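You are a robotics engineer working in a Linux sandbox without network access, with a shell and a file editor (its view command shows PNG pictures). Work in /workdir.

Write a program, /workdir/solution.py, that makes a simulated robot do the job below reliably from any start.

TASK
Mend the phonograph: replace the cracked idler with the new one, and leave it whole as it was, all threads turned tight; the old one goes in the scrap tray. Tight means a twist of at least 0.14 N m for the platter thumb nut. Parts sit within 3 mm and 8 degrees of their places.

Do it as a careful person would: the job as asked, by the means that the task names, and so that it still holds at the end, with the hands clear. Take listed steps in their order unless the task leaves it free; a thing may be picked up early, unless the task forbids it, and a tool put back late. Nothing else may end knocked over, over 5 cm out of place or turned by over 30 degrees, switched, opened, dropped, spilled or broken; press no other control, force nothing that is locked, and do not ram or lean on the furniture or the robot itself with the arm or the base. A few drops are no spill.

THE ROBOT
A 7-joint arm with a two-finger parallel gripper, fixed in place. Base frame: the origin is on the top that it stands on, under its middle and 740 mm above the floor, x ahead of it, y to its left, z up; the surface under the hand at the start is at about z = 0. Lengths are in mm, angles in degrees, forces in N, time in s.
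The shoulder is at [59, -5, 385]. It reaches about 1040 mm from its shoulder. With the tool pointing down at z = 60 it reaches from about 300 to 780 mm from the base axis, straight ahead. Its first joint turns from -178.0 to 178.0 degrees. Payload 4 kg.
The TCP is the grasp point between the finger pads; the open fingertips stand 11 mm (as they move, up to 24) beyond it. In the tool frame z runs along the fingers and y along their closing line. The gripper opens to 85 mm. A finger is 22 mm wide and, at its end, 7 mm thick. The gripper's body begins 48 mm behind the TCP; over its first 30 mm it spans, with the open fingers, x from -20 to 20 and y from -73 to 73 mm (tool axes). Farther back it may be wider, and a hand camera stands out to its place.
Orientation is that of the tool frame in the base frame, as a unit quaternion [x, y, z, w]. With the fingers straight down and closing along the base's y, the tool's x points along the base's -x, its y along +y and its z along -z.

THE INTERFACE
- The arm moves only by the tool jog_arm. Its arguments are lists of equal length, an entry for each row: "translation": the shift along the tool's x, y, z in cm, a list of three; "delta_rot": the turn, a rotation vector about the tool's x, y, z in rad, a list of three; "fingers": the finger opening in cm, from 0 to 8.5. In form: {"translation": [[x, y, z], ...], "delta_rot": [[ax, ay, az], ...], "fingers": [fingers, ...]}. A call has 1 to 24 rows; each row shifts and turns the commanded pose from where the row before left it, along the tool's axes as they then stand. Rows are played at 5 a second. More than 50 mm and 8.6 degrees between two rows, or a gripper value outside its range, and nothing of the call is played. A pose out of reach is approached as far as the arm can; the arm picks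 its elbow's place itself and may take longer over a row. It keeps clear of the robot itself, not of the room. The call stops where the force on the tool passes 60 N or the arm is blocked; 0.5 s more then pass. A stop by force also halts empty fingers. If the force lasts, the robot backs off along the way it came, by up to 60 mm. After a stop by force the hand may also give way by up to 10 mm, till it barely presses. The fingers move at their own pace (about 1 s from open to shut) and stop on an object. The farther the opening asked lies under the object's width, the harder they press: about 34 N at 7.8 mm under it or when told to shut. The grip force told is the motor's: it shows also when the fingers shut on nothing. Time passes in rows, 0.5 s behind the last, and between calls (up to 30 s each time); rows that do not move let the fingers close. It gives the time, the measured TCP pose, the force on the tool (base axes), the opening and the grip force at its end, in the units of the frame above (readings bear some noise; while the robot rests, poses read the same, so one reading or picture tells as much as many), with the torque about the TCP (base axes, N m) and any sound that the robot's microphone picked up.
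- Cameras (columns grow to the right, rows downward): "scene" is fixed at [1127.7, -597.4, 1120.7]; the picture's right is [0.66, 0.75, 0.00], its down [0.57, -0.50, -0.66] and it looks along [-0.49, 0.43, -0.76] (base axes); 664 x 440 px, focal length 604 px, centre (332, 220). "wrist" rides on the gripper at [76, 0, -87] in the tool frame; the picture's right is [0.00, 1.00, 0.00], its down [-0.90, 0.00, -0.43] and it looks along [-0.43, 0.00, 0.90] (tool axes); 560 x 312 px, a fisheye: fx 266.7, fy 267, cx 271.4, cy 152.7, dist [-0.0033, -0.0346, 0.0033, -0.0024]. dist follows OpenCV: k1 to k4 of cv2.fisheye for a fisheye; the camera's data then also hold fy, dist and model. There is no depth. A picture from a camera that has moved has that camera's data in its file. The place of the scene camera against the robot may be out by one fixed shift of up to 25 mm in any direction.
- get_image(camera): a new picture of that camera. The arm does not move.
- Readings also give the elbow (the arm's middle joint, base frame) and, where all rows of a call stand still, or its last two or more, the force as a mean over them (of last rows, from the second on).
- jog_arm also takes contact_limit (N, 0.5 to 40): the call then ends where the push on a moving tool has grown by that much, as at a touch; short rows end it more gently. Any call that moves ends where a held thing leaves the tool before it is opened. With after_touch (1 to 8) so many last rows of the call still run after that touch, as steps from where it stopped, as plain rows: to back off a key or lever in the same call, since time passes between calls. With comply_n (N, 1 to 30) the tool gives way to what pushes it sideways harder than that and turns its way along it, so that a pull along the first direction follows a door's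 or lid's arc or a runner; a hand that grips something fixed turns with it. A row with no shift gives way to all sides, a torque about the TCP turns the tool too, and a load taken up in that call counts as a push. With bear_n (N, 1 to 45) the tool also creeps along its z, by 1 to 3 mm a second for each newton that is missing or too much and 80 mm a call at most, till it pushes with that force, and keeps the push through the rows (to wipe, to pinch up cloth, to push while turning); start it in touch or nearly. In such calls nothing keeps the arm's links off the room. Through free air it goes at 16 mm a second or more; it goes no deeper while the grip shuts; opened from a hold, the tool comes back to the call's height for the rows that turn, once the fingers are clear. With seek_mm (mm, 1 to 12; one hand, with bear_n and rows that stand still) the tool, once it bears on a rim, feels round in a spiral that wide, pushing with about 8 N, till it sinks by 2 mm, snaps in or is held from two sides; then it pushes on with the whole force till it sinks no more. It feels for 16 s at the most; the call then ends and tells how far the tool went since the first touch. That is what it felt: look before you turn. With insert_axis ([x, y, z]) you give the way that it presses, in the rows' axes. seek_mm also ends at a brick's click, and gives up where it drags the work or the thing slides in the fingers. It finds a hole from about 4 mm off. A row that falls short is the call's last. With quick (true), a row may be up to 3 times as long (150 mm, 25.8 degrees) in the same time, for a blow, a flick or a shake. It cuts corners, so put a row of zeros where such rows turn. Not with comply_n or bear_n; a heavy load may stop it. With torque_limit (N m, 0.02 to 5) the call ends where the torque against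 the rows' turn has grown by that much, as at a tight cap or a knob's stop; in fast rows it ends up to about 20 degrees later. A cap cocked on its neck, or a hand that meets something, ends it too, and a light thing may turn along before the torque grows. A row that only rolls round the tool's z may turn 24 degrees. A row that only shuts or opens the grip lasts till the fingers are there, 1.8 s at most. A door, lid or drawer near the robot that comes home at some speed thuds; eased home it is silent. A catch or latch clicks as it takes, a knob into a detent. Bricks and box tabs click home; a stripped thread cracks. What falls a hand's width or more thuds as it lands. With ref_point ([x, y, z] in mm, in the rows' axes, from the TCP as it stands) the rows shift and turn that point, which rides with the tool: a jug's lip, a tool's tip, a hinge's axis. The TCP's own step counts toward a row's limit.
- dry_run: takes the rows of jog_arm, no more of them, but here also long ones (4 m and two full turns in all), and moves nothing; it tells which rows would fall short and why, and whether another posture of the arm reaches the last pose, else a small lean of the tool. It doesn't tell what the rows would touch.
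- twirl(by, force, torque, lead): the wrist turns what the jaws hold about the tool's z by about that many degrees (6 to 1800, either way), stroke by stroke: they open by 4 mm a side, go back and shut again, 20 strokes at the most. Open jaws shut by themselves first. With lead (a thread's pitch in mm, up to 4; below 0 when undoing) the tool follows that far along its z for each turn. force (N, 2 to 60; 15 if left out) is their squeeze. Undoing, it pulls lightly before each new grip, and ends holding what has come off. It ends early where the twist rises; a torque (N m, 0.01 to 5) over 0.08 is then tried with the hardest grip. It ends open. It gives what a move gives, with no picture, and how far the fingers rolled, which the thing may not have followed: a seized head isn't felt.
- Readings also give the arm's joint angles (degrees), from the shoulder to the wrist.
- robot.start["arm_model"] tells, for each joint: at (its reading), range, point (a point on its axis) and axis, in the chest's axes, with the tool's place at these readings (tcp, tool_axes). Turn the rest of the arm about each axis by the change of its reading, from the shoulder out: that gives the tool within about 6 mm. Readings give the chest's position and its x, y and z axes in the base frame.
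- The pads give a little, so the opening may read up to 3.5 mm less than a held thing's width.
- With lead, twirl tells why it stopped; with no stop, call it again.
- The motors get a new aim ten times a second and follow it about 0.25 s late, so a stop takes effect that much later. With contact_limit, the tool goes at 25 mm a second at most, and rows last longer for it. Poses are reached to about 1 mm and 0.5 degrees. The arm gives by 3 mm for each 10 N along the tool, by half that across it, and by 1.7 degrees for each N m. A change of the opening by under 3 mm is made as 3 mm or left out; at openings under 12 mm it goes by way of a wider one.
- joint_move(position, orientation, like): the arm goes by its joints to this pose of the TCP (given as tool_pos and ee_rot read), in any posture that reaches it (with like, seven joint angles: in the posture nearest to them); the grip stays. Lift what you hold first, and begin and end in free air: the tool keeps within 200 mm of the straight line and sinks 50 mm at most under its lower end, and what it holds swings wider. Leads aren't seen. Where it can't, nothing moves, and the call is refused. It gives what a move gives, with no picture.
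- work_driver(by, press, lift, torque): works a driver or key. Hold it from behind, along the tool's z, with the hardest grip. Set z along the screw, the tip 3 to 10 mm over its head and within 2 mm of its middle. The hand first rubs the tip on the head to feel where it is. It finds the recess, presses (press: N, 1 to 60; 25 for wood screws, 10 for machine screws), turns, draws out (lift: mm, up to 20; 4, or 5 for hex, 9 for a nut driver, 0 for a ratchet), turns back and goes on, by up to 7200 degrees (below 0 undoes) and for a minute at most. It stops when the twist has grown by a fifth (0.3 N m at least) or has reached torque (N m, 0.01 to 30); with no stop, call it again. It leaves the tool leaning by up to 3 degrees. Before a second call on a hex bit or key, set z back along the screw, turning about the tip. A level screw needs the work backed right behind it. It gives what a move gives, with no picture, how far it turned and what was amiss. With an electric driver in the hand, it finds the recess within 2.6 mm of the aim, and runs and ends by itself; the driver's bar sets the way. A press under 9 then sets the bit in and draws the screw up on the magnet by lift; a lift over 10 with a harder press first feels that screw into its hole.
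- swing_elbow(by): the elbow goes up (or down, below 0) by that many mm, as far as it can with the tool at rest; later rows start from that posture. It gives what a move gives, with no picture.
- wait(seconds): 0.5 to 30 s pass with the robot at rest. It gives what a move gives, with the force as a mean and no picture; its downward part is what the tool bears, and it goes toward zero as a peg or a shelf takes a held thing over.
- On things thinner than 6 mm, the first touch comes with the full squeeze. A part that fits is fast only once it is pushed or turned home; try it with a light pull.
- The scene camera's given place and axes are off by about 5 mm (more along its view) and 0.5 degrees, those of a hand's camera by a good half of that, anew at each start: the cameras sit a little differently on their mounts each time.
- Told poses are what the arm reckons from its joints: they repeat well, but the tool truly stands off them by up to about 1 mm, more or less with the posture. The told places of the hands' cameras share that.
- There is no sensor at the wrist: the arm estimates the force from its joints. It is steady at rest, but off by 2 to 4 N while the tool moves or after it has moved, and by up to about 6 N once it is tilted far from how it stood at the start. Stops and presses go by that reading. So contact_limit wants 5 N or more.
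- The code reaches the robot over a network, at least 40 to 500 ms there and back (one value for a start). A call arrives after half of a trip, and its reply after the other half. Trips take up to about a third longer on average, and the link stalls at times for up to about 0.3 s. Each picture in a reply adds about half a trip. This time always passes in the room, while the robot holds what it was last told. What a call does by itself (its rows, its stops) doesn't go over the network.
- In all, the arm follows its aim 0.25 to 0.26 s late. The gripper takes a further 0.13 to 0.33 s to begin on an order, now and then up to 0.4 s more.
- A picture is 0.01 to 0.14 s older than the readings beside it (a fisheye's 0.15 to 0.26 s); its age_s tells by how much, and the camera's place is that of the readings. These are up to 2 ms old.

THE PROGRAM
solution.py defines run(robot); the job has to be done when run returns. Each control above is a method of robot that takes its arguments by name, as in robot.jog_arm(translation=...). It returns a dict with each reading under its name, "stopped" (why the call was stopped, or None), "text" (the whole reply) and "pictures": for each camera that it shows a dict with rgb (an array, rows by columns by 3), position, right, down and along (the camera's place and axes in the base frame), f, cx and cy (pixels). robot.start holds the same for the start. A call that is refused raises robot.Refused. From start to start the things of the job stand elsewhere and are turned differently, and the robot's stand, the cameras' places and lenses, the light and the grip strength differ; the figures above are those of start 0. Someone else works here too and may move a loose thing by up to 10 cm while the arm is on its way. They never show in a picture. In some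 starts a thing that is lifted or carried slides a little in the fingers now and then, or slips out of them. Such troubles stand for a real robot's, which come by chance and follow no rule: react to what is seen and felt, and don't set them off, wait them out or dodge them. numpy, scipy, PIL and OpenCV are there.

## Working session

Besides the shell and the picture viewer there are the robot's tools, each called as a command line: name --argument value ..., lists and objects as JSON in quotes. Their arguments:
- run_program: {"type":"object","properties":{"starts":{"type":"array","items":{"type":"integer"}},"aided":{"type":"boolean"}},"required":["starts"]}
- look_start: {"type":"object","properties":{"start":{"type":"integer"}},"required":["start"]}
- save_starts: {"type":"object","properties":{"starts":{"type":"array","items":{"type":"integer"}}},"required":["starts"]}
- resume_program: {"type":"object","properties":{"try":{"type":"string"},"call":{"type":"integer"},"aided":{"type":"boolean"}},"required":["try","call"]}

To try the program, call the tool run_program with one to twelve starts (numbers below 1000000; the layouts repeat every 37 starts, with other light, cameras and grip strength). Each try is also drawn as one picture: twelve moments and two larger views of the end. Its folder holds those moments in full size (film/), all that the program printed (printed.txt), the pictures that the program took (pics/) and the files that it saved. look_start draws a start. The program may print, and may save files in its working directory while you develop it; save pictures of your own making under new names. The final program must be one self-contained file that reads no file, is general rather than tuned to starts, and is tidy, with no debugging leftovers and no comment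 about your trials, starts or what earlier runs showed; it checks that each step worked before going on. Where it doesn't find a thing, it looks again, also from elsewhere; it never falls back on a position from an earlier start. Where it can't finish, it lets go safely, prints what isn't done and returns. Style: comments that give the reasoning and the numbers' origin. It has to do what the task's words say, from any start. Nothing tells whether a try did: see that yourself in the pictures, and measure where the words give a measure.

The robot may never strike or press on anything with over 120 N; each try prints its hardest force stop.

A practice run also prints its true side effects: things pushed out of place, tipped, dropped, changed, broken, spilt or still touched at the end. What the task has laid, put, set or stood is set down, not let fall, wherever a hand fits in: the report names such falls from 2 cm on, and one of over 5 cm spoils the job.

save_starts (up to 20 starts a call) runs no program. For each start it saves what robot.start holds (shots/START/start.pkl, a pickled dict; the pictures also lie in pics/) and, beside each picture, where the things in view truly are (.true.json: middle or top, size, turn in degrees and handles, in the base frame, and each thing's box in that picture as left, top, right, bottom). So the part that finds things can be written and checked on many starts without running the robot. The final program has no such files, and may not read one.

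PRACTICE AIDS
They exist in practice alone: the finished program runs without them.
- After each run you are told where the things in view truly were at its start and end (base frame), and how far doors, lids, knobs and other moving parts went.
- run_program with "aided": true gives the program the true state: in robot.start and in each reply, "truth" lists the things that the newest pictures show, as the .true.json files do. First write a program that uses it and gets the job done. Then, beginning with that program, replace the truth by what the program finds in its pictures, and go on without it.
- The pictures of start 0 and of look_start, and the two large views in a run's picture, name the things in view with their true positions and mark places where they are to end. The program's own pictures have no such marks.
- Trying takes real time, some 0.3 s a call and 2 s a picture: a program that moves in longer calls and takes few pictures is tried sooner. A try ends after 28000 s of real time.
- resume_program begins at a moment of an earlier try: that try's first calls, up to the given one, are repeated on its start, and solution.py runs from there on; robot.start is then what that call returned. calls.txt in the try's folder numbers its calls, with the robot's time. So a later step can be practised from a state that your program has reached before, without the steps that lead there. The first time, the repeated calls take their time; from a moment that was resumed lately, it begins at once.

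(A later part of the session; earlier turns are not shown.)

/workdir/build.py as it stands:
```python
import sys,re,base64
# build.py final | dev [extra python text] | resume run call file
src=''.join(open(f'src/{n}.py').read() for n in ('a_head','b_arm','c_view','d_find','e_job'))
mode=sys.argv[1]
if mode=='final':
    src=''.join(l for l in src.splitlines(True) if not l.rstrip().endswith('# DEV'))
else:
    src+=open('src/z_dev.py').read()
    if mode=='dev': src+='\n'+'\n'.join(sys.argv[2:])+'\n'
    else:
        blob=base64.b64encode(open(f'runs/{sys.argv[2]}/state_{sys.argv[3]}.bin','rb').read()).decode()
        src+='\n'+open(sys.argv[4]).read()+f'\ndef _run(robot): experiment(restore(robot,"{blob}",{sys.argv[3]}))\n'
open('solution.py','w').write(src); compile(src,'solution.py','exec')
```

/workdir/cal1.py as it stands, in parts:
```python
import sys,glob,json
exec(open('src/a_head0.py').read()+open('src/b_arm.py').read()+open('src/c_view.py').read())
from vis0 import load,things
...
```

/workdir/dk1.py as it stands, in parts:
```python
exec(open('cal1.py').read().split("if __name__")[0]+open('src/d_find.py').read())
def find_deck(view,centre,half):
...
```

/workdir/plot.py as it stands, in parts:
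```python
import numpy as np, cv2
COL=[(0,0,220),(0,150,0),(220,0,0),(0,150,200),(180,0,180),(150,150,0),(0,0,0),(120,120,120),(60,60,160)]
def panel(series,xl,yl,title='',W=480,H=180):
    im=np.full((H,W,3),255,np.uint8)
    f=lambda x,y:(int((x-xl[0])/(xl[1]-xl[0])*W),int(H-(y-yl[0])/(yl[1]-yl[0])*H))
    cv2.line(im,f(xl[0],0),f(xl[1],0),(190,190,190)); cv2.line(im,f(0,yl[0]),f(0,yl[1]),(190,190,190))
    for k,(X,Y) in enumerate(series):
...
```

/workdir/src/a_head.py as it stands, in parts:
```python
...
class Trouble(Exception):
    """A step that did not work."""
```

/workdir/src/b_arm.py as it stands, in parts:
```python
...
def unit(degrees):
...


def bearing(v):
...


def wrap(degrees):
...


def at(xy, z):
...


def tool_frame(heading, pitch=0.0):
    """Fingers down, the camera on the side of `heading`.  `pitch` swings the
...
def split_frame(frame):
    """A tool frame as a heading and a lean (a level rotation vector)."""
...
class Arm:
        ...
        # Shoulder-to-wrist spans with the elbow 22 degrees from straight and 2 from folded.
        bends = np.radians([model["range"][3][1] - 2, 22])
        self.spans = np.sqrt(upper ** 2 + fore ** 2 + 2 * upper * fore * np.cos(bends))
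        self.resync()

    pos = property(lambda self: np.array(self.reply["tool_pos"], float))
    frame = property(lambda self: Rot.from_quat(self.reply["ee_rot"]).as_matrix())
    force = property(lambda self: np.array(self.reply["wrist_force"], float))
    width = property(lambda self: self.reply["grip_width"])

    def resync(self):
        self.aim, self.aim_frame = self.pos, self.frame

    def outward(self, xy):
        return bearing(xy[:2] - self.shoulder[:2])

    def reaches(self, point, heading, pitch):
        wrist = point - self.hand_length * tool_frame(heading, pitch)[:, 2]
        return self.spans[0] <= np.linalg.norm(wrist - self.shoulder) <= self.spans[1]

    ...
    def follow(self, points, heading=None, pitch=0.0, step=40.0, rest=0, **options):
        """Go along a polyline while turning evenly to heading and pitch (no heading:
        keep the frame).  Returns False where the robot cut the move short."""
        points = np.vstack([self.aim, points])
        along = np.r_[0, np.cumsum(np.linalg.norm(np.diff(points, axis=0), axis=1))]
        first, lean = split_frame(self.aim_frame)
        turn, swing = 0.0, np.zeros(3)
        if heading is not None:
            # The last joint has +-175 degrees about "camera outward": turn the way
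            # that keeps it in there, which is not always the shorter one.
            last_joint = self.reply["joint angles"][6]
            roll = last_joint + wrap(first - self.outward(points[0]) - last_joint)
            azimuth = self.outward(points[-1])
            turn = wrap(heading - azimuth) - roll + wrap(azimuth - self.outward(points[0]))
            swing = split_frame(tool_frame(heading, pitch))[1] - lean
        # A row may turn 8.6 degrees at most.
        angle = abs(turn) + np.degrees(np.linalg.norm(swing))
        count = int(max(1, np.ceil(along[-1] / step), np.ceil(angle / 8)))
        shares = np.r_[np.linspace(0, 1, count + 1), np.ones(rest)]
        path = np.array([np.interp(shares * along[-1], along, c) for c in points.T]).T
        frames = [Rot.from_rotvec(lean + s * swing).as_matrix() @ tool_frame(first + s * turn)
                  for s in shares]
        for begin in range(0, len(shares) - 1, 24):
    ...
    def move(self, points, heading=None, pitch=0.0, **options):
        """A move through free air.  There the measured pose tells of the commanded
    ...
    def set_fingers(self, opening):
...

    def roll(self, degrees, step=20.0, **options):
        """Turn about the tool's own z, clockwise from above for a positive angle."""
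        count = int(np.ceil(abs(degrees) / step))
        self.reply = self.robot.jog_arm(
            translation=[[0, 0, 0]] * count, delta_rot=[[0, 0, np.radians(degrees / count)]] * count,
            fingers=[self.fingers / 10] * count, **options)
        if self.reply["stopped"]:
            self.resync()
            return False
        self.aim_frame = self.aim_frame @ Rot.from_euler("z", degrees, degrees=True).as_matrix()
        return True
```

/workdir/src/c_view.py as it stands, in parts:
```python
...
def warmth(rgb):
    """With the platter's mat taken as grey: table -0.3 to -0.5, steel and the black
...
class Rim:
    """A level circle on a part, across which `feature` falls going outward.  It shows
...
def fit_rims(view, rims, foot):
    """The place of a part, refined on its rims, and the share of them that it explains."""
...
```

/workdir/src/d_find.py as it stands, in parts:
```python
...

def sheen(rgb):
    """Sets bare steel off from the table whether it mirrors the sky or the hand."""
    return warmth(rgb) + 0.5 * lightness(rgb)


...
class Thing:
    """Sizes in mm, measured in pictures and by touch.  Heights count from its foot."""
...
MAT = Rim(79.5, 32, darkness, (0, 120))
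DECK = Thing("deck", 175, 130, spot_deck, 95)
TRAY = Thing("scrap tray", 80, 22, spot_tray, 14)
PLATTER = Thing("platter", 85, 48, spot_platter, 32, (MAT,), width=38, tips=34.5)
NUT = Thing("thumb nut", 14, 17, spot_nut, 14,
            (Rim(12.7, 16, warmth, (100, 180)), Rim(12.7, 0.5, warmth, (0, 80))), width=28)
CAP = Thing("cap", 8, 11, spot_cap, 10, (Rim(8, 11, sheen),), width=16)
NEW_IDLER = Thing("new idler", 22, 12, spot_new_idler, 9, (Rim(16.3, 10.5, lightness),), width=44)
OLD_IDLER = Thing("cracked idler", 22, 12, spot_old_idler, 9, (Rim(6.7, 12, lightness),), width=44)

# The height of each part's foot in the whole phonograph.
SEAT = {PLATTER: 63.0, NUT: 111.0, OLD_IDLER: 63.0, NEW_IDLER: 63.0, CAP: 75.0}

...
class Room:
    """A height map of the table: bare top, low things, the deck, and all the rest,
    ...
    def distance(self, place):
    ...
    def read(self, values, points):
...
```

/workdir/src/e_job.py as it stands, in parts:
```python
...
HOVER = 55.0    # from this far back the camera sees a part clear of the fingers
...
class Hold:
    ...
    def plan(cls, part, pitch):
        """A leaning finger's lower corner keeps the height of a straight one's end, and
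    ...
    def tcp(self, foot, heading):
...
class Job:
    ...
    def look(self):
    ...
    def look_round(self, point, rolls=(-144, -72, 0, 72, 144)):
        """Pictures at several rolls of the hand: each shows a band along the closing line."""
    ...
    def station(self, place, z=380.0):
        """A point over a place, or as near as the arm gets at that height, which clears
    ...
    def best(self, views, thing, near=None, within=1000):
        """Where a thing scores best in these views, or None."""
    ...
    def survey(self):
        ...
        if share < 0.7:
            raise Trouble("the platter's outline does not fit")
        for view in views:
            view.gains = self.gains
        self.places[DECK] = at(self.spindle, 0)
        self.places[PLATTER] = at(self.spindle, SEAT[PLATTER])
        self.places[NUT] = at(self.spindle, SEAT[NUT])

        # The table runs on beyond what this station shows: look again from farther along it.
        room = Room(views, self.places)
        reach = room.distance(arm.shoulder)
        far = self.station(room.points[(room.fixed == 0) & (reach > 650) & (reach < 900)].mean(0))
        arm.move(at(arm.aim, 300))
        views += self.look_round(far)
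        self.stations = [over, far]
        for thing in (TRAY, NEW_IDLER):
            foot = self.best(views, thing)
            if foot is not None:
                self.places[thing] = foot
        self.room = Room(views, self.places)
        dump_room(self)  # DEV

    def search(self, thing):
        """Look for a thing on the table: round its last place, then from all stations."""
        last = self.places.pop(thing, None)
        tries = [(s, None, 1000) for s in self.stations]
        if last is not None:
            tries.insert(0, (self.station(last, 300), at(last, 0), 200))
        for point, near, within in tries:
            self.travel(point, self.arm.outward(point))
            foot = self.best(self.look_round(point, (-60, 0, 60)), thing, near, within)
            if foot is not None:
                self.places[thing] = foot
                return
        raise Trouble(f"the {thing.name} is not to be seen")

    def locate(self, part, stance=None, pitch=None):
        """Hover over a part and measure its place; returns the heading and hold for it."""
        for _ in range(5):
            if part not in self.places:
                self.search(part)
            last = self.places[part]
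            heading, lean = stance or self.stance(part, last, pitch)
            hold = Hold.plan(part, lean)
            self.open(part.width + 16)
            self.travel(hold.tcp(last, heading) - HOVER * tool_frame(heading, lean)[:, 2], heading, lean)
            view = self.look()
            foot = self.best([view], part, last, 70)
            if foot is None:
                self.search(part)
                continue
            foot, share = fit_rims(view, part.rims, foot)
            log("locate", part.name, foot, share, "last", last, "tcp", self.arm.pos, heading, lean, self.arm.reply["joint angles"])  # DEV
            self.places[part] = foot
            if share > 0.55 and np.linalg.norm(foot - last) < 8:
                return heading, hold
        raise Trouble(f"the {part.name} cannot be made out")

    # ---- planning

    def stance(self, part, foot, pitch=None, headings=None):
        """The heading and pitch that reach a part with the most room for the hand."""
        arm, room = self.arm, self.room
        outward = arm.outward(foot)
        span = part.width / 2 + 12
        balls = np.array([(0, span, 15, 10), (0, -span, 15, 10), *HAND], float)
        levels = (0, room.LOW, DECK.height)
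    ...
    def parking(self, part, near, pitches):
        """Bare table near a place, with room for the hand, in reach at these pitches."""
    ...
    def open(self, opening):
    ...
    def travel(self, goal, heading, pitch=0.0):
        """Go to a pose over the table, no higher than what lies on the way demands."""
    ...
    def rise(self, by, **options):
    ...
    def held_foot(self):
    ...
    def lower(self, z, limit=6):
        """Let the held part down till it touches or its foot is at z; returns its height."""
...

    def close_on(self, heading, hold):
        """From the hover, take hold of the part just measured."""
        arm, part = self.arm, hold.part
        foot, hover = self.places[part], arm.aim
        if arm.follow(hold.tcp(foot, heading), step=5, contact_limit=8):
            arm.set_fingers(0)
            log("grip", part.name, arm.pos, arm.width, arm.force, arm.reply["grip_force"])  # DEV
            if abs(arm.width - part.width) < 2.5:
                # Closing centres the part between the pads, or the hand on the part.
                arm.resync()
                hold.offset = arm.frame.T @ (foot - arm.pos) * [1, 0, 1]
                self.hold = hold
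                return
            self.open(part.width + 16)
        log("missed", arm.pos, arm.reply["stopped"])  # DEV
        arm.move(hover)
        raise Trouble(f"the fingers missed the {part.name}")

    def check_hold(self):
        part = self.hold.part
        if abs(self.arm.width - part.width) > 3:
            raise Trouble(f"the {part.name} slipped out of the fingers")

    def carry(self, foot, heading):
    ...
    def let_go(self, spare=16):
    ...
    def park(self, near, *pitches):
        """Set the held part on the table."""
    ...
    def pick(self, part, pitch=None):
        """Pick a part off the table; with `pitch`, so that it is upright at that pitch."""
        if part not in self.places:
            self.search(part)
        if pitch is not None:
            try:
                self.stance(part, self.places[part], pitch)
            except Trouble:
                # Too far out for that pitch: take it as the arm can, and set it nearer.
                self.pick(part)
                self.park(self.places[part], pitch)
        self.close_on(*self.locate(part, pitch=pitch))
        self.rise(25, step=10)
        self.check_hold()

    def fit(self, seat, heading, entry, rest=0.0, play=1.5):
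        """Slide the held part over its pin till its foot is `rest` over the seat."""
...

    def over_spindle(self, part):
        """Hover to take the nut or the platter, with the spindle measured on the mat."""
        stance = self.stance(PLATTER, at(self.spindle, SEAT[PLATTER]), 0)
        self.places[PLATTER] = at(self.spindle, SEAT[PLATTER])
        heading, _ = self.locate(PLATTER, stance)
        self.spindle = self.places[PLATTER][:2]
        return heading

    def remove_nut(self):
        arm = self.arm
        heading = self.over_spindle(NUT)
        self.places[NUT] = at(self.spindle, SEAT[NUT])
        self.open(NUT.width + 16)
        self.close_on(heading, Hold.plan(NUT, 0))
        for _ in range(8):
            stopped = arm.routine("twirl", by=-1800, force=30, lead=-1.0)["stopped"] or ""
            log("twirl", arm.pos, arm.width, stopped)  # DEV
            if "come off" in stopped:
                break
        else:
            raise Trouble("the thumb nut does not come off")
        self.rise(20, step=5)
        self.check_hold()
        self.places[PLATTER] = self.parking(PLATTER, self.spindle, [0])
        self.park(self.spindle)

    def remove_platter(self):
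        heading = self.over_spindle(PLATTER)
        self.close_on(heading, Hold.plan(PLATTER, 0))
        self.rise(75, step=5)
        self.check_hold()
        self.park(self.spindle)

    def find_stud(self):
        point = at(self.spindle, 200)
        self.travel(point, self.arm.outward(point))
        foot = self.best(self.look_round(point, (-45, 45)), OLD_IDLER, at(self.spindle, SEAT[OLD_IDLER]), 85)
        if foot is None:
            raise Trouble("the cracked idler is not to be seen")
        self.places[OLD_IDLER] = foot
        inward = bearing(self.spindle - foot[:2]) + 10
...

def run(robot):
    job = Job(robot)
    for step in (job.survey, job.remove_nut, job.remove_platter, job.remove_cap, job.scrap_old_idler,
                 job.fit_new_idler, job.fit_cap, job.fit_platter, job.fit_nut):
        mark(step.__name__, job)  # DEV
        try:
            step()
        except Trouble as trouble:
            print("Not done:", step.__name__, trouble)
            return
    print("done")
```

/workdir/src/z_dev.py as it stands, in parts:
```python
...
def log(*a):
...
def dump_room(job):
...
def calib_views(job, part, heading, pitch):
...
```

View /workdir/start0/pics/000_scene.png

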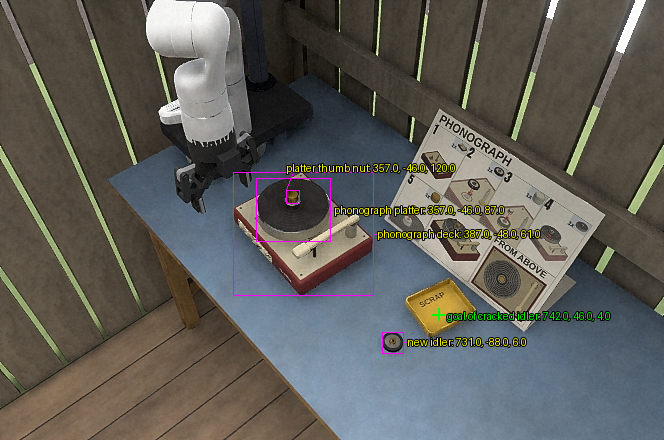

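```bash
cd /workdir && python - <<'EOF'
import re
s=open('src/b_arm.py').read()
old=s[s.index("            # The last joint has +-175"):s.index("            swing = split_frame")]
new='''            # The last joint has +-175 degrees about "camera outward": turn the way
            # that keeps it in there, which is not always the shorter one.
            azimuth = self.outward(points[-1])
            turn = wrap(heading - azimuth) - self.wrist_roll() + wrap(azimuth - self.outward(points[0]))
'''
s=s.replace(old,new)
s=s.replace('''    def reaches(self''','''    def wrist_roll(self):
        """The heading counted from outward, on the same turn as the last joint."""
        last_joint = self.reply["joint angles"][6]
        return last_joint + wrap(split_frame(self.aim_frame)[0] - self.outward(self.aim) - last_joint)

    def reaches(self''')
old=s[s.index("    def roll(self"):]
new='''    def roll_to(self, roll, step=20.0):
        """Turn the upright hand on the spot; such rows may be longer than others."""
        turn = np.radians(self.wrist_roll() - roll)
        count = int(abs(turn) / np.radians(step)) + 1
        for rows in np.array_split(range(count), count // 25 + 1):
            self.reply = self.robot.jog_arm(
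                translation=[[0, 0, 0]] * len(rows), delta_rot=[[0, 0, turn / count]] * len(rows),
                fingers=[self.fingers / 10] * len(rows))
            if self.reply["stopped"]:
                self.resync()
                raise Trouble(f"a turn fell short: {self.reply['stopped']}")
        self.aim_frame = self.aim_frame @ Rot.from_euler("z", turn).as_matrix()
'''
s=s.replace(old,new)
s=s.replace('''    width = property(lambda self: self.reply["grip_width"])
''','''    twist = property(lambda self: self.reply["moment"][2])
    width = property(lambda self: self.reply["grip_width"])
''')
open('src/b_arm.py','w').write(s)

s=open('src/e_job.py').read()
old=s[s.index("        # The table runs on beyond"):s.index("        dump_room(self)")]
new='''        # The table runs on beyond what this station shows: look again from its other end.
        room = Room(views, self.places)
        reach = room.distance(arm.shoulder)
        ends = (650, 900) if room.read(reach, self.spindle) < 500 else (200, 450)
        other = self.station(room.points[(room.fixed == 0) & (reach > ends[0]) & (reach < ends[1])].mean(0))
        arm.move(at(arm.aim, 300))
        views += self.look_round(other)
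        self.stations = [over, other]
        for thing in (TRAY, NEW_IDLER):
            foot = self.best(views, thing)
            if foot is not None:
                self.places[thing] = foot
        self.room = Room(views, self.places)
'''
s=s.replace(old,new)
s=s.replace("self.look_round(point, (-60, 0, 60)), thing, near, within)","self.look_round(point), thing, near, within)")
old=s[s.index("    def locate(self"):s.index("    # ---- planning")]
new='''    def hover(self, part, foot, heading, pitch):
        """Go where the open fingers point at a part, and look."""
        self.open(part.width + 16)
        self.travel(Hold.plan(part, pitch).tcp(foot, heading) - HOVER * tool_frame(heading, pitch)[:, 2],
                    heading, pitch)
        return self.look()

    def measure(self, view, thing, near):
        """A thing's place by its rims, and whether that is good enough to work by."""
        foot, share = fit_rims(view, thing.rims, near)
        if share < 0.8:
            found = self.best([view], thing, near, 70)
            if found is None:
                return None, False
            foot, share = fit_rims(view, thing.rims, found)
        log("measure", thing.name, foot, share, "last", near, "tcp", self.arm.pos, self.arm.reply["joint angles"])  # DEV
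        return foot, share > 0.55 and np.linalg.norm(foot - near) < 8

    def locate(self, part, stance=None, pitch=None):
        """Hover over a part on the table and measure its place; returns the stance."""
        for _ in range(5):
            if part not in self.places:
                self.search(part)
            last = self.places[part]
            heading, lean = stance or self.stance(part, last, pitch)
            foot, sure = self.measure(self.hover(part, last, heading, lean), part, last)
            if foot is None:
                self.search(part)
                continue
            self.places[part] = foot
            if sure:
                return heading, lean
        raise Trouble(f"the {part.name} cannot be made out")

    def locate_seated(self, part, sign, near, stance):
        """Hover over a part of the phonograph and measure its axis on `sign`."""
        for _ in range(3):
            view = self.hover(part, at(near, SEAT[part]), *stance)
            foot, sure = self.measure(view, sign, at(near, SEAT[sign]))
            if sure:
                return foot[:2]
            near = near if foot is None else foot
        raise Trouble(f"the {part.name} is not in its place")

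'''
s=s.replace(old,new)
s=s.replace('''    def close_on(self, heading, hold):
        """From the hover, take hold of the part just measured."""
        arm, part = self.arm, hold.part
        foot, hover = self.places[part], arm.aim
''','''    def close_on(self, part, heading, pitch):
        """From the hover, take hold of the part just measured."""
        arm, hold = self.arm, Hold.plan(part, pitch)
        foot, hover = self.places[part], arm.aim
''')
s=s.replace("self.close_on(*self.locate(part, pitch=pitch))","self.close_on(part, *self.locate(part, pitch=pitch))")
old=s[s.index("    def over_spindle"):s.index("def run(robot)")]
new='''    def over_spindle(self, part):
        """Hover over the nut or the platter, with the spindle measured on the mat."""
        stance = self.stance(PLATTER, at(self.spindle, SEAT[PLATTER]), 0)
        self.spindle = self.locate_seated(part, DECK, self.spindle, stance)
        return stance

    def stroke(self, turn, foot_z, opening=0.0):
        """Take the nut afresh and turn it by that many degrees, anticlockwise if positive."""
        arm = self.arm
        self.open(NUT.width + 10)
        arm.roll_to(-turn / 2)
        heading = arm.outward(self.spindle) - turn / 2
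        arm.move(Hold.plan(NUT, 0).tcp(at(self.spindle, foot_z), heading), heading)
        arm.set_fingers(opening)
        self.check_hold(NUT)
        grip = arm.reply["grip_force"]  # DEV
        arm.roll_to(turn / 2)
        log("stroke", arm.pos, arm.force, arm.twist, arm.width, grip, arm.reply["joint angles"], arm.reply["time_s"])  # DEV

    def remove_nut(self):
        arm = self.arm
        stance = self.over_spindle(NUT)
        self.places[NUT] = at(self.spindle, SEAT[NUT])
        self.close_on(NUT, *stance)
        for count in range(1, 17):
            self.stroke(280, SEAT[NUT] + min(count * 280 / 360, 7.5))
            low, before = arm.aim, arm.pos[2]
            arm.follow(low + [0, 0, 12], step=1.5, contact_limit=7)
            log("pull", arm.pos[2] - before, arm.force, arm.width)  # DEV
            if arm.pos[2] - before > 7:
                break
            arm.move(low)
        else:
            raise Trouble("the thumb nut does not come off")
        self.hold = Hold.plan(NUT, 0)
        self.rise(12, step=5)
        self.check_hold()
        self.places[PLATTER] = self.parking(PLATTER, self.spindle, [0])
        self.park(self.spindle)

    def remove_platter(self):
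        stance = self.over_spindle(PLATTER)
        self.places[PLATTER] = at(self.spindle, SEAT[PLATTER])
        self.close_on(PLATTER, *stance)
        self.rise(75, step=5)
        self.check_hold()
        self.park(self.spindle)

    def find_stud(self):
        point = at(self.spindle, 200)
        self.travel(point, self.arm.outward(point))
        foot = self.best(self.look_round(point, (-45, 45)), OLD_IDLER, at(self.spindle, SEAT[OLD_IDLER]), 85)
        if foot is None:
            raise Trouble("the cracked idler is not to be seen")
        self.stud = foot[:2]
        inward = bearing(self.spindle - self.stud) + 10
        self.stud_stance = self.stance(OLD_IDLER, foot, headings=(inward, inward + 180))
        log("stud", self.stud, self.stud_stance)  # DEV

    def remove_cap(self):
        self.find_stud()
        self.stud = self.locate_seated(CAP, CAPPED, self.stud, self.stud_stance)
        self.places[CAP] = at(self.stud, SEAT[CAP])
        self.close_on(CAP, *self.stud_stance)
        for _ in range(10):  # DEV
            self.rise(1.5); log("pull", self.arm.pos, self.arm.force, self.arm.width)  # DEV
        self.rise(10, step=2.5)
        self.check_hold()
        self.park(self.stud)

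    def scrap_old_idler(self):
        self.stud = self.locate_seated(OLD_IDLER, OLD_IDLER, self.stud, self.stud_stance)
        self.places[OLD_IDLER] = at(self.stud, SEAT[OLD_IDLER])
        calib_views(self, OLD_IDLER, *self.stud_stance)  # DEV
        self.close_on(OLD_IDLER, *self.stud_stance)
        self.rise(35, step=5)
        self.check_hold()
        if TRAY not in self.places:
            self.search(TRAY)
        tray = self.places.pop(TRAY)
        heading, pitch = self.stance(OLD_IDLER, at(tray, 4))
        self.places[TRAY] = tray
        if pitch != self.hold.pitch:
            self.park(tray, pitch)
            self.pick(OLD_IDLER, pitch)
        self.carry(at(tray[:2] - 35 * unit(heading), 120), heading)
        foot = self.best([self.look()], TRAY, tray, 120)
        self.carry(at(tray, 30), heading)
        self.lower(0)
        self.let_go(9)
        self.rise(60, rest=2)
        self.best([self.look()], TRAY, tray, 100)

    def fit_new_idler(self):
        heading, pitch = self.stud_stance
        self.pick(NEW_IDLER, pitch)
        self.fit(at(self.stud, SEAT[NEW_IDLER]), heading, 19.5)
        self.let_go()
        self.stud = self.locate_seated(NEW_IDLER, NEW_IDLER, self.stud, self.stud_stance)
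        self.places[NEW_IDLER] = at(self.stud, SEAT[NEW_IDLER])
        calib_views(self, NEW_IDLER, heading, pitch)  # DEV

    def fit_cap(self):
        arm = self.arm
        heading, pitch = self.stud_stance
        self.pick(CAP, pitch)
        self.fit(at(self.stud, SEAT[CAP]), heading, 8, rest=2, play=2)
        for _ in range(12):
            arm.follow(arm.aim - [0, 0, 1], rest=1)
            log("press", self.held_foot(), arm.force, "snap" in arm.reply["text"])  # DEV
            if "snap" in arm.reply["text"] or arm.force[2] > 35:
                break
        arm.move(at(arm.aim, arm.pos[2]))
        self.let_go()
        self.arm.move(self.arm.aim, rest=2); self.look()  # DEV

    def fit_platter(self):
        self.pick(PLATTER, 0)
        seat = at(self.spindle, SEAT[PLATTER])
        self.fit(seat, self.stance(PLATTER, seat, 0)[0], 56, play=2.5)
        self.let_go()

    def fit_nut(self):
        arm = self.arm
        heading, _ = self.over_spindle(NUT)
        self.pick(NUT, 0)
        self.fit(at(self.spindle, SEAT[NUT]), arm.outward(self.spindle) + 135, 11, rest=7.5, play=1.8)
        self.hold = None
        arm.move(arm.aim - [0, 0, 1])
        arm.roll_to(-140)
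        for count in range(1, 15):
            self.stroke(-280, SEAT[NUT] + max(6.5 - count * 280 / 360, 0), NUT.width - 4)
            arm.follow(arm.aim, rest=3)
            held = arm.twist
            self.open(NUT.width + 10)
            arm.follow(arm.aim, rest=3)
            log("held twist", held - arm.twist, held)  # DEV
            if abs(held - arm.twist) > 0.16:
                break
        self.open(NUT.width + 16)
        self.rise(HOVER, rest=2)
        self.look()  # DEV


'''
s=s.replace(old,new)
s=s.replace('''    def check_hold(self):
        part = self.hold.part
''','''    def check_hold(self, part=None):
        part = part or self.hold.part
''')
open('src/e_job.py','w').write(s)

s=open('src/d_find.py').read()
s=s.replace('''DECK = Thing("deck", 175, 130, spot_deck, 95)
''','''DECK = Thing("deck", 175, 130, spot_deck, 95, (Rim(MAT.radius, 95, darkness, MAT.arc),))
''')
s=s.replace('''
# The height of each part's foot''','''CAPPED = Thing("idler with its cap", 22, 23, spot_old_idler, 9, (Rim(8, 23, greyness),))

# The height of each part's foot''')
s=s.replace("SEAT = {PLATTER: 63.0,","SEAT = {DECK: 0.0, CAPPED: 63.0, PLATTER: 63.0,")
s=s.replace('''def sheen(rgb):''','''def greyness(rgb):
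    return -warmth(rgb)


def sheen(rgb):''')
open('src/d_find.py','w').write(s)
EOF
ls runs/009_start0/pics runs/010_start0/pics | grep -v json | tr '\n' ' '; cat mm.py zoom.py
```

```text
runs/009_start0/pics: 027_wrist.png 030_wrist.png 033_wrist.png 037_wrist.png 039_wrist.png 042_wrist.png 044_wrist.png 046_wrist.png 048_wrist.png 050_wrist.png 051_scene.png 055_wrist.png 058_wrist.png 061_wrist.png 063_wrist.png 064_scene.png  runs/010_start0/pics: 066_wrist.png 068_wrist.png 071_wrist.png 081_wrist.png 088_wrist.png 090_wrist.png 094_wrist.png 096_wrist.png 098_wrist.png 105_wrist.png 112_wrist.png 114_wrist.png 130_wrist.png 132_wrist.png 134_wrist.png 136_wrist.png 140_wrist.png 142_wrist.png import sys
from PIL import Image,ImageDraw
# mm.py out cols scale files...
out,cols,sc=sys.argv[1],int(sys.argv[2]),float(sys.argv[3]); fs=sys.argv[4:]
ims=[Image.open(f).convert('RGB') for f in fs]
ims=[i.resize((int(i.width*sc),int(i.height*sc)),Image.BICUBIC) for i in ims]
w=max(i.width for i in ims);h=max(i.height for i in ims)
M=Image.new('RGB',(w*cols,h*((len(ims)+cols-1)//cols)))
for k,(i,f) in enumerate(zip(ims,fs)):
    ImageDraw.Draw(i).text((5,5),f.replace('runs/','').replace('/pics',''),fill=(255,255,0)); M.paste(i,((k%cols)*w,(k//cols)*h))
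M.save(out)
import sys,cv2,numpy as np
from plot import grid
# zoom.py out cols u v half scale files
out,cols,u,v,h,sc=sys.argv[1],*map(int,sys.argv[2:7]); ps=[]
for f in sys.argv[7:]:
    im=cv2.imread(f); c=cv2.resize(im[max(0,v-h):v+h,u-h:u+h],None,fx=sc,fy=sc,interpolation=cv2.INTER_CUBIC)
    cv2.putText(c,f.replace('runs/','').replace('/pics','').replace('_wrist.png',''),(4,14),0,0.45,(0,255,255)); ps.append(c)
grid(ps,cols,out)
```

```bash
cd /workdir && python mm.py v/a.png 3 0.9 runs/009_start0/pics/0{42,44,46,48,50,55,58,61,63}_wrist.png
```

```text
(no output)
```

View /workdir/v/a.png

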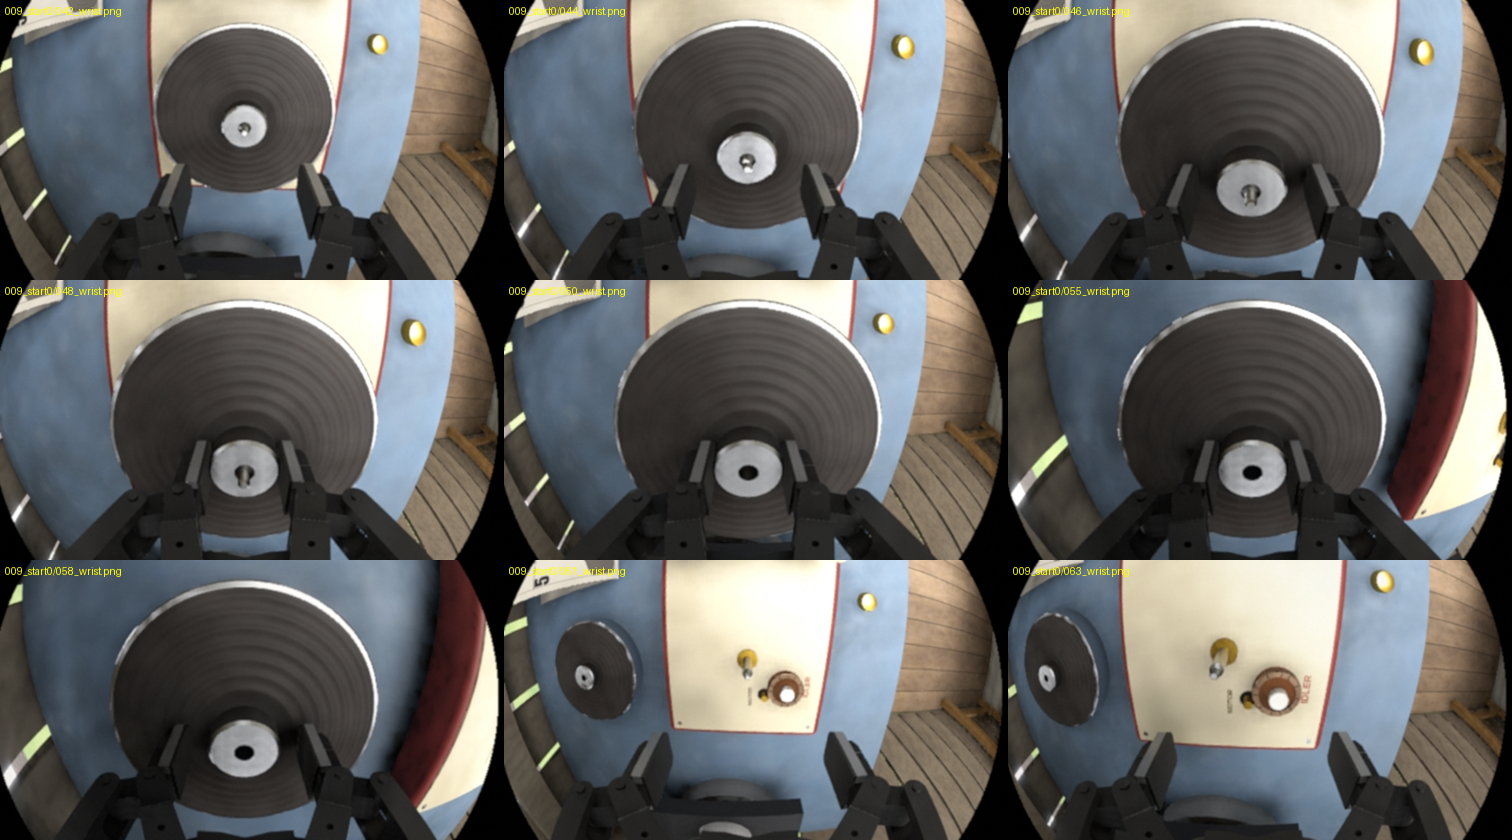

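```bash
cd /workdir && python build.py dev "CALIB=True"
```

```text
(no output)
```

run_program --starts '[0,1,3,10,19,31]' --aided true

```text
start 0: the program ran to its end; ended at 260 s after 136 calls; force stops 0; side effects: none; picture: runs/018_start0/film.png
truly, at the start (base frame, mm): phonograph deck middle [387.0, -48.0, 61.0], turned -4.0 degrees; new idler middle [731.0, -88.0, 6.0], turned 80.0 degrees; phonograph platter middle [357.0, -46.0, 87.0], turned -4.0 degrees; platter thumb nut middle [357.0, -46.0, 120.0], turned -4.0 degrees; scrap tray top [742.0, 46.0, 4.0], turned 76.0 degrees
truly, at the end (base frame, mm): phonograph deck middle [387.0, -48.0, 61.0], turned -4.0 degrees; new idler middle [731.0, -88.0, 6.0], turned 80.0 degrees; phonograph platter middle [331.0, 215.0, 24.0], turned 44.0 degrees; idler cap middle [320.0, -91.0, 81.0], turned -4.0 degrees; platter thumb nut middle [600.0, -59.0, 9.0], turned -61.0 degrees; cracked idler middle [320.0, -91.0, 69.0], turned -4.0 degrees; scrap tray top [742.0, 46.0, 4.0], turned 76.0 degrees; scrap tray middle [742.0, 46.0, 11.0], turned 76.0 degrees; phonograph leaflet middle [688.0, 234.0, 133.0], turned 0.0 degrees
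Not done: remove_cap the cracked idler is not to be seen

start 1: the program ran to its end; ended at 287 s after 136 calls; force stops 0; side effects: none; picture: runs/018_start1/film.png
truly, at the start (base frame, mm): phonograph deck middle [449.0, 194.0, 61.0], turned 96.0 degrees; new idler middle [618.0, 330.0, 6.0], turned -86.0 degrees; phonograph platter middle [452.0, 164.0, 87.0], turned 96.0 degrees; platter thumb nut middle [452.0, 164.0, 120.0], turned 96.0 degrees; scrap tray top [565.0, 570.0, 4.0], turned 39.0 degrees; phonograph leaflet middle [257.0, 460.0, 133.0], turned 45.0 degrees
truly, at the end (base frame, mm): phonograph deck middle [449.0, 194.0, 61.0], turned 96.0 degrees; new idler middle [618.0, 330.0, 6.0], turned -86.0 degrees; phonograph platter middle [326.0, -85.0, 24.0], turned 85.0 degrees; idler cap middle [502.0, 135.0, 81.0], turned 96.0 degrees; platter thumb nut middle [635.0, 236.0, 9.0], turned 35.0 degrees; cracked idler middle [502.0, 135.0, 69.0], turned 96.0 degrees; scrap tray top [565.0, 570.0, 4.0], turned 39.0 degrees; phonograph leaflet middle [257.0, 460.0, 133.0], turned 45.0 degrees
Not done: remove_cap the cracked idler is not to be seen

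start 3: the program ran to its end; ended at 284 s after 138 calls; force stops 0; side effects: none; picture: runs/018_start3/film.png
truly, at the start (base frame, mm): phonograph deck middle [414.0, 13.0, 61.0], turned -8.0 degrees; new idler middle [867.0, -114.0, 6.0], turned -118.0 degrees; phonograph platter middle [385.0, 17.0, 87.0], turned -8.0 degrees; platter thumb nut middle [385.0, 17.0, 120.0], turned -8.0 degrees; scrap tray top [676.0, -195.0, 4.0], turned -29.0 degrees; scrap tray middle [676.0, -195.0, 11.0], turned -29.0 degrees
truly, at the end (base frame, mm): phonograph deck middle [414.0, 13.0, 61.0], turned -8.0 degrees; new idler middle [867.0, -114.0, 6.0], turned -118.0 degrees; phonograph platter middle [748.0, 22.0, 24.0], turned -9.0 degrees; idler cap middle [345.0, -25.0, 81.0], turned -8.0 degrees; platter thumb nut middle [290.0, -160.0, 9.0], turned -124.0 degrees; cracked idler middle [345.0, -25.0, 69.0], turned -8.0 degrees; scrap tray top [676.0, -195.0, 4.0], turned -29.0 degrees; phonograph leaflet middle [483.0, 257.0, 133.0], turned -2.0 degrees; scrap tray middle [676.0, -195.0, 11.0], turned -29.0 degrees
Not done: remove_cap the cracked idler is not to be seen

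start 10: the program ran to its end; ended at 324 s after 130 calls; force stops 0; side effects: none; picture: runs/018_start10/film.png
truly, at the start (base frame, mm): phonograph deck middle [712.0, -11.0, 61.0], turned 138.0 degrees; new idler middle [341.0, 183.0, 6.0], turned -93.0 degrees; phonograph platter middle [734.0, -31.0, 87.0], turned 138.0 degrees; platter thumb nut middle [734.0, -31.0, 120.0], turned 138.0 degrees; scrap tray top [403.0, 21.0, 4.0], turned 2.0 degrees; phonograph leaflet middle [477.0, -316.0, 133.0], turned -176.0 degrees; scrap tray middle [403.0, 21.0, 11.0], turned 2.0 degrees
truly, at the end (base frame, mm): phonograph deck middle [712.0, -11.0, 61.0], turned 138.0 degrees; new idler middle [341.0, 183.0, 6.0], turned -93.0 degrees; phonograph platter middle [521.0, -115.0, 24.0], turned 126.0 degrees; idler cap middle [791.0, -18.0, 81.0], turned 138.0 degrees; platter thumb nut middle [536.0, 114.0, 9.0], turned -163.0 degrees; cracked idler middle [791.0, -18.0, 69.0], turned 138.0 degrees; scrap tray top [403.0, 21.0, 4.0], turned 2.0 degrees; scrap tray middle [403.0, 21.0, 11.0], turned 2.0 degrees; phonograph leaflet middle [477.0, -316.0, 133.0], turned -176.0 degrees
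Not done: remove_cap the cracked idler is not to be seen

start 19: the program ran to its end; ended at 274 s after 130 calls; force stops 0; side effects: none; picture: runs/018_start19/film.png
truly, at the start (base frame, mm): phonograph deck middle [385.0, 160.0, 61.0], turned -2.0 degrees; new idler middle [594.0, 343.0, 6.0], turned 85.0 degrees; phonograph platter middle [355.0, 161.0, 87.0], turned -2.0 degrees; platter thumb nut middle [355.0, 161.0, 120.0], turned -2.0 degrees; scrap tray top [677.0, 471.0, 4.0], turned 37.0 degrees; phonograph leaflet middle [289.0, 521.0, 133.0], turned 40.0 degrees
truly, at the end (base frame, mm): phonograph deck middle [385.0, 160.0, 61.0], turned -2.0 degrees; new idler middle [594.0, 343.0, 6.0], turned 85.0 degrees; phonograph platter middle [455.0, 376.0, 24.0], turned 13.0 degrees; idler cap middle [321.0, 115.0, 81.0], turned -2.0 degrees; platter thumb nut middle [335.0, -30.0, 9.0], turned 136.0 degrees; cracked idler middle [321.0, 115.0, 69.0], turned -2.0 degrees; scrap tray top [677.0, 471.0, 4.0], turned 37.0 degrees; phonograph leaflet middle [289.0, 521.0, 133.0], turned 40.0 degrees
Not done: remove_cap the cracked idler is not to be seen

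start 31: the program ran to its end; ended at 273 s after 137 calls; force stops 0; side effects: none; picture: runs/018_start31/film.png
truly, at the start (base frame, mm): phonograph deck middle [407.0, 62.0, 61.0], turned -5.0 degrees; new idler middle [396.0, -97.0, 6.0], turned -106.0 degrees; phonograph platter middle [377.0, 65.0, 87.0], turned -5.0 degrees; platter thumb nut middle [377.0, 65.0, 120.0], turned -5.0 degrees; scrap tray top [663.0, -44.0, 4.0], turned 106.0 degrees
truly, at the end (base frame, mm): phonograph deck middle [407.0, 63.0, 61.0], turned -5.0 degrees; new idler middle [396.0, -97.0, 6.0], turned -106.0 degrees; phonograph platter middle [131.0, 310.0, 24.0], turned 66.0 degrees; idler cap middle [340.0, 20.0, 81.0], turned -5.0 degrees; platter thumb nut middle [626.0, 116.0, 9.0], turned -66.0 degrees; cracked idler middle [340.0, 20.0, 69.0], turned -5.0 degrees; scrap tray top [663.0, -44.0, 4.0], turned 106.0 degrees; phonograph leaflet middle [503.0, 346.0, 133.0], turned 4.0 degrees; scrap tray middle [663.0, -44.0, 11.0], turned 106.0 degrees
Not done: remove_cap the cracked idler is not to be seen
```

```bash
cd /workdir && grep -v truth runs/018_start10/log.txt | cut -c1-200 && for s in 0 1 3 19 31; do echo "-- $s"; grep -v truth runs/018_start$s/log.txt | grep -E "best|CALIB|calibrated|measure|lower|HEARD|STOPPED" | cut -c1-130; done; ls runs/018_start0/pics | grep -v json | tail -4
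```

```text
  0 == survey t= 0.0
  0 best deck 1.04 [747.9, -12.0, 0.0]
 13 best deck 1.16 [739.9, -32.0, 0.0]
 25 calibrated [2.99, 2.98, -0.27] [-0.04, -0.09, 0.6] [734.49, -31.84] 0.97 [0.87, 1.03, 1.14]
 36 best scrap tray 0.97 [398.9, 31.0, 0.0]
 36 best new idler 0.78 [347.57, 177.67, 0.0]
 36 == remove_nut t= 73.3
 39 measure deck [734.44, -31.98, 0.0] 0.98 last [734.49, -31.84, 0.0] tcp [734.5, -31.6, 192.2] [-11.4, 64.8, -29.1, 42.3, 26.9, 77.5, -10.8]
 41 grip thumb nut [734.7, -31.3, 136.9] 28.1 [0.1, -0.9, -0.3] 31.1
 46 stroke [734.0, -30.9, 139.0] [-4.1, 2.6, 0.7] 0.05 27.8 30.5 [-17.3, 73.2, -51.5, 44.9, 50.0, 77.5, 120.3] 110.4
 47 pull 0.0 [-2.8, 1.6, -0.4] 27.8
 53 stroke [733.8, -30.8, 139.1] [-4.6, 3.1, 1.1] 0.0 28.1 30.8 [-16.9, 72.5, -49.3, 45.1, 47.8, 76.6, 120.5] 129.9
 54 pull 0.0 [-0.9, 0.2, -1.3] 28.1
 60 stroke [734.0, -31.1, 139.9] [-4.5, 2.8, 1.9] 0.09 27.8 30.9 [-17.1, 72.8, -50.5, 45.0, 49.0, 77.2, 120.8] 149.2
 61 pull 0.0 [-3.8, 1.5, -0.3] 27.8
 67 stroke [733.4, -30.0, 140.4] [-7.2, 4.5, 0.1] 0.07 28.1 30.9 [-15.9, 71.4, -45.1, 45.0, 43.8, 75.8, 122.1] 168.6
 68 pull 0.0 [-2.0, 0.8, -1.0] 28.1
 74 stroke [734.0, -31.1, 141.6] [-6.1, 2.6, 1.6] 0.05 27.8 30.5 [-17.8, 74.1, -55.1, 44.4, 53.1, 79.2, 119.6] 187.6
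 75 pull 0.0 [-3.4, 1.1, -0.3] 27.8
 81 stroke [734.1, -31.1, 142.4] [-6.0, 3.2, 2.4] 0.14 27.8 31.2 [-16.9, 72.3, -49.6, 45.1, 48.2, 76.9, 120.3] 207.1
 82 pull 0.0 [-0.1, -0.1, -0.3] 27.8
 88 stroke [734.1, -31.0, 143.2] [-5.2, 1.5, 0.5] 0.05 28.1 30.3 [-17.0, 72.3, -49.6, 45.1, 48.1, 77.0, 120.9] 226.0
 89 pull 0.0 [-4.1, 0.3, -0.8] 28.1
 95 stroke [734.2, -31.2, 143.3] [-3.4, 2.7, 0.2] 0.14 27.8 30.4 [-16.5, 71.9, -47.8, 44.8, 46.3, 76.7, 121.2] 245.5
 96 pull 11.5 [0.4, -0.1, -2.3] 27.8
 99 carried [534.99, 114.88, 20.2] 27.4
100 lower thumb nut [535.49, 114.68, 2.4] [-1.0, -1.9, 0.7] 27.4 stopped in row 10: the force on the tool changed by as much as was asked; the commanded pose now lies on the row's line, as far along a
104 measure thumb nut [535.68, 114.42, 0.0] 0.9 last [535.49, 114.68, 0.0] tcp [535.6, 114.4, 80.8] [-9.8, 57.6, -38.4, 96.8, 48.9, 43.8, 65.7]
112 CALIB thumb nut bias toward camera 0.39 side 0.18 0.0 0.91
112 == remove_platter t= 281.4
115 measure deck [734.89, -31.99, 0.0] 1.0 last [734.44, -31.98, 0.0] tcp [734.6, -32.1, 174.9] [-7.8, 64.3, -16.0, 42.9, 14.9, 74.4, -6.1]
117 grip platter [734.3, -31.7, 119.9] 37.7 [-1.6, -0.6, 0.0] 30.7
120 carried [521.2, -115.47, 19.21] 37.7
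121 lower platter [521.33, -115.84, 0.01] [0.3, -0.7, -2.6] 37.7 stopped in row 10: the force on the tool changed by as much as was asked; the commanded pose now lies on the row's line, as far along a
125 measure platter [521.14, -116.63, 0.0] 1.0 last [521.33, -115.84, 0.0] tcp [521.2, -115.1, 112.0] [-21.5, 46.0, -11.4, 100.5, 14.6, 34.7, -12.6]
125 == remove_cap t= 311.7
130 best cracked idler 0.58 [791.72, -17.32, 63.0]
-- 0
  0 best deck 1.11 [364.0, -48.1, 0.0]
 13 best deck 1.15 [360.0, -44.1, 0.0]
 25 calibrated [-0.65, 0.39, -0.61] [-0.11, -0.33, -0.16] [356.49, -45.69] 0.97 [0.94, 1.01, 1.06]
 36 best scrap tray 0.98 [739.0, 42.9, 0.0]
 36 best new idler 0.99 [727.17, -88.27, 0.0]
 39 measure deck [356.56, -45.73, 0.0] 0.97 last [356.49, -45.69, 0.0] tcp [356.0, -45.0, 191.2] [-34.6, 25.1, -33.3, 129.9, 26.9,
100 lower thumb nut [599.5, -59.64, 0.6] [-0.1, 1.6, -0.2] 27.7 stopped in row 10: the force on the tool changed by as much as was
104 measure thumb nut [600.11, -59.56, 0.0] 0.98 last [599.5, -59.64, 0.0] tcp [599.8, -58.8, 80.9] [-19.9, 57.4, -24.1, 84.9, 29.
111 CALIB thumb nut bias toward camera 0.56 side -0.3 0.0 0.98
114 measure deck [356.76, -45.65, 0.0] 0.98 last [356.56, -45.73, 0.0] tcp [356.5, -46.0, 174.0] [-31.0, 27.0, -28.3, 131.1, 27.8,
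120 lower platter [330.82, 214.8, -0.1] [0.9, -0.3, -1.5] 37.4 stopped in row 10: the force on the tool changed by as much as was 
124 measure platter [330.64, 215.35, 0.0] 0.93 last [330.82, 214.8, 0.0] tcp [330.6, 214.5, 112.2] [17.9, 40.8, -28.0, 125.2, 47.1
131 CALIB platter bias toward camera 0.35 side 0.14 0.0 0.91
136 best cracked idler 0.53 [318.26, -89.65, 63.0]
-- 1
  0 best deck 1.18 [459.9, 159.9, 0.0]
 13 best deck 1.21 [447.9, 167.9, 0.0]
 25 calibrated [-1.83, 0.1, -4.29] [-0.07, -0.69, 1.66] [451.49, 164.3] 0.99 [0.96, 1.0, 1.04]
 36 best scrap tray 1.01 [550.9, 574.9, 0.0]
 36 best new idler 0.99 [618.9, 335.23, 0.0]
 39 measure deck [451.65, 164.3, 0.0] 0.95 last [451.49, 164.3, 0.0] tcp [450.5, 164.2, 192.6] [5.7, 34.6, -25.0, 107.6, 21.4, 42.
100 lower thumb nut [634.4, 235.58, 4.1] [-0.4, 0.7, -0.5] 27.5 stopped in row 9: the force on the tool changed by as much as was 
104 measure thumb nut [635.26, 236.08, 0.0] 0.96 last [634.4, 235.58, 0.0] tcp [634.6, 234.9, 80.5] [12.8, 64.4, -20.9, 64.6, 23.1
111 CALIB thumb nut bias toward camera 0.93 side -0.42 0.0 0.99
114 measure deck [450.82, 164.01, 0.0] 1.0 last [451.65, 164.3, 0.0] tcp [451.8, 164.2, 175.1] [6.5, 36.5, -23.7, 108.1, 22.2, 40.
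120 lower platter [325.11, -85.24, -0.1] [0.2, -0.4, -2.7] 37.5 stopped in row 10: the force on the tool changed by as much as was
124 measure platter [326.02, -84.34, 0.0] 1.0 last [325.11, -85.24, 0.0] tcp [325.0, -85.1, 112.0] [-24.3, 34.7, -8.0, 137.7, 28.4
131 CALIB platter bias toward camera 0.12 side -0.09 0.0 1.0
136 best cracked idler 0.6 [502.16, 138.34, 63.0]
-- 3
  0 best deck 1.09 [395.9, -0.1, 0.0]
 13 best deck 1.23 [379.9, 15.9, 0.0]
 25 calibrated [0.86, -4.42, 12.75] [-0.1, 0.27, 0.06] [384.9, 17.42] 0.96 [0.93, 0.99, 1.09]
 36 best scrap tray 0.98 [674.9, -197.1, 0.0]
 36 best new idler 0.97 [864.57, -112.1, 0.0]
 39 measure deck [385.18, 17.57, 0.0] 0.97 last [384.9, 17.42, 0.0] tcp [384.9, 17.7, 192.2] [-22.4, 27.3, -33.3, 125.4, 26.7, 34.
101 lower thumb nut [289.7, -159.08, 0.1] [-1.2, -0.7, 2.3] 27.6 stopped in row 10: the force on the tool changed by as much as wa
105 best thumb nut 1.0 [291.7, -161.58, 0.0]
105 measure thumb nut [290.99, -160.61, 0.0] 0.95 last [289.7, -159.08, 0.0] tcp [289.5, -159.1, 81.4] [-35.0, 40.4, 0.2, 138.3, -
112 CALIB thumb nut bias toward camera 0.84 side 0.13 0.0 0.99
115 measure deck [385.09, 17.75, 0.0] 0.96 last [385.18, 17.57, 0.0] tcp [385.0, 18.1, 174.9] [-1.3, 25.8, -5.5, 127.3, 5.3, 26.9,
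122 lower platter [749.57, 21.49, 0.1] [-2.1, -1.6, -0.6] 37.2 stopped in row 10: the force on the tool changed by as much as was 
126 measure platter [748.93, 22.02, 0.0] 0.98 last [749.57, 21.49, 0.0] tcp [749.3, 21.5, 111.7] [0.8, 70.0, -2.8, 40.1, 2.8, 70.0
133 CALIB platter bias toward camera 0.16 side 0.03 0.0 0.95
138 best cracked idler 0.53 [342.92, -24.42, 63.0]
-- 19
  0 best deck 0.86 [360.1, 172.0, 0.0]
 13 best deck 1.22 [352.1, 156.0, 0.0]
 25 calibrated [0.32, 0.78, 4.08] [-0.47, -0.51, 0.48] [355.29, 160.53] 0.98 [0.94, 1.0, 1.06]
 36 best scrap tray 1.04 [675.1, 463.0, 0.0]
 36 best new idler 0.99 [589.77, 344.5, 0.0]
 39 measure deck [355.21, 160.54, 0.0] 0.9 last [355.29, 160.53, 0.0] tcp [354.9, 160.6, 192.6] [10.6, 26.3, -23.6, 123.6, 19.1, 3
101 lower thumb nut [335.09, -29.55, 0.0] [-0.2, -0.2, 0.5] 27.7 stopped in row 10: the force on the tool changed by as much as wa
105 measure thumb nut [335.56, -30.13, 0.0] 0.8 last [335.09, -29.55, 0.0] tcp [334.8, -29.3, 80.7] [-4.5, 40.5, 2.4, 138.8, -57.2
108 measure deck [355.34, 160.52, 0.0] 1.0 last [355.21, 160.54, 0.0] tcp [355.0, 160.1, 175.3] [24.7, 26.6, -4.5, 125.1, 3.8, 28.
114 lower platter [455.38, 375.49, -0.28] [-0.4, -0.2, -3.1] 37.4 stopped in row 11: the force on the tool changed by as much as w
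118 measure platter [455.16, 375.18, 0.0] 0.98 last [455.38, 375.49, 0.0] tcp [455.2, 375.3, 111.6] [39.4, 51.6, -7.1, 84.9, 8.1, 
125 CALIB platter bias toward camera 0.15 side 0.07 0.0 1.0
130 best cracked idler 0.5 [318.67, 114.68, 63.0]
-- 31
  0 best deck 1.07 [360.1, 64.1, 0.0]
 13 best deck 1.17 [376.1, 68.1, 0.0]
 25 calibrated [-0.59, 1.32, -0.58] [-0.16, -0.37, 0.93] [376.18, 65.48] 0.97 [0.9, 1.01, 1.11]
 36 best scrap tray 0.97 [663.1, -36.9, 0.0]
 36 best new idler 0.85 [402.77, -100.9, 0.0]
 39 measure deck [376.44, 65.42, 0.0] 1.0 last [376.18, 65.48, 0.0] tcp [376.8, 64.9, 191.9] [-12.2, 26.6, -30.7, 125.7, 24.2, 33.
100 lower thumb nut [624.49, 116.44, -0.1] [0.1, -0.5, 1.2] 27.5 stopped in row 10: the force on the tool changed by as much as wa
104 measure thumb nut [625.35, 116.47, 0.0] 0.8 last [624.49, 116.44, 0.0] tcp [623.8, 116.4, 80.7] [3.4, 58.7, -15.3, 77.1, 18.0,
111 CALIB thumb nut bias toward camera 0.52 side -0.1 0.0 0.95
114 measure deck [376.52, 65.73, 0.0] 0.96 last [376.44, 65.42, 0.0] tcp [377.0, 65.2, 175.2] [-1.9, 26.8, -17.2, 127.0, 16.2, 28.
121 lower platter [130.76, 309.4, 4.0] [1.6, -1.2, -0.7] 37.2 stopped in row 9: the force on the tool changed by as much as was as
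125 measure platter [130.2, 309.89, 0.0] 1.0 last [130.76, 309.4, 0.0] tcp [130.2, 308.7, 112.0] [61.5, 37.8, -20.7, 130.7, 43.5, 
132 CALIB platter bias toward camera 0.06 side 0.03 0.0 1.0
137 best cracked idler 0.49 [336.18, 19.9, 63.0]
159_wrist.png
161_wrist.png
164_wrist.png
167_wrist.png
```

```bash
cd /workdir && python mm.py v/a.png 3 0.9 $(for s in 0 1 3 10 19 31; do ls runs/018_start$s/pics/*wrist.png | tail -1; done)
```

```text
(no output)
```

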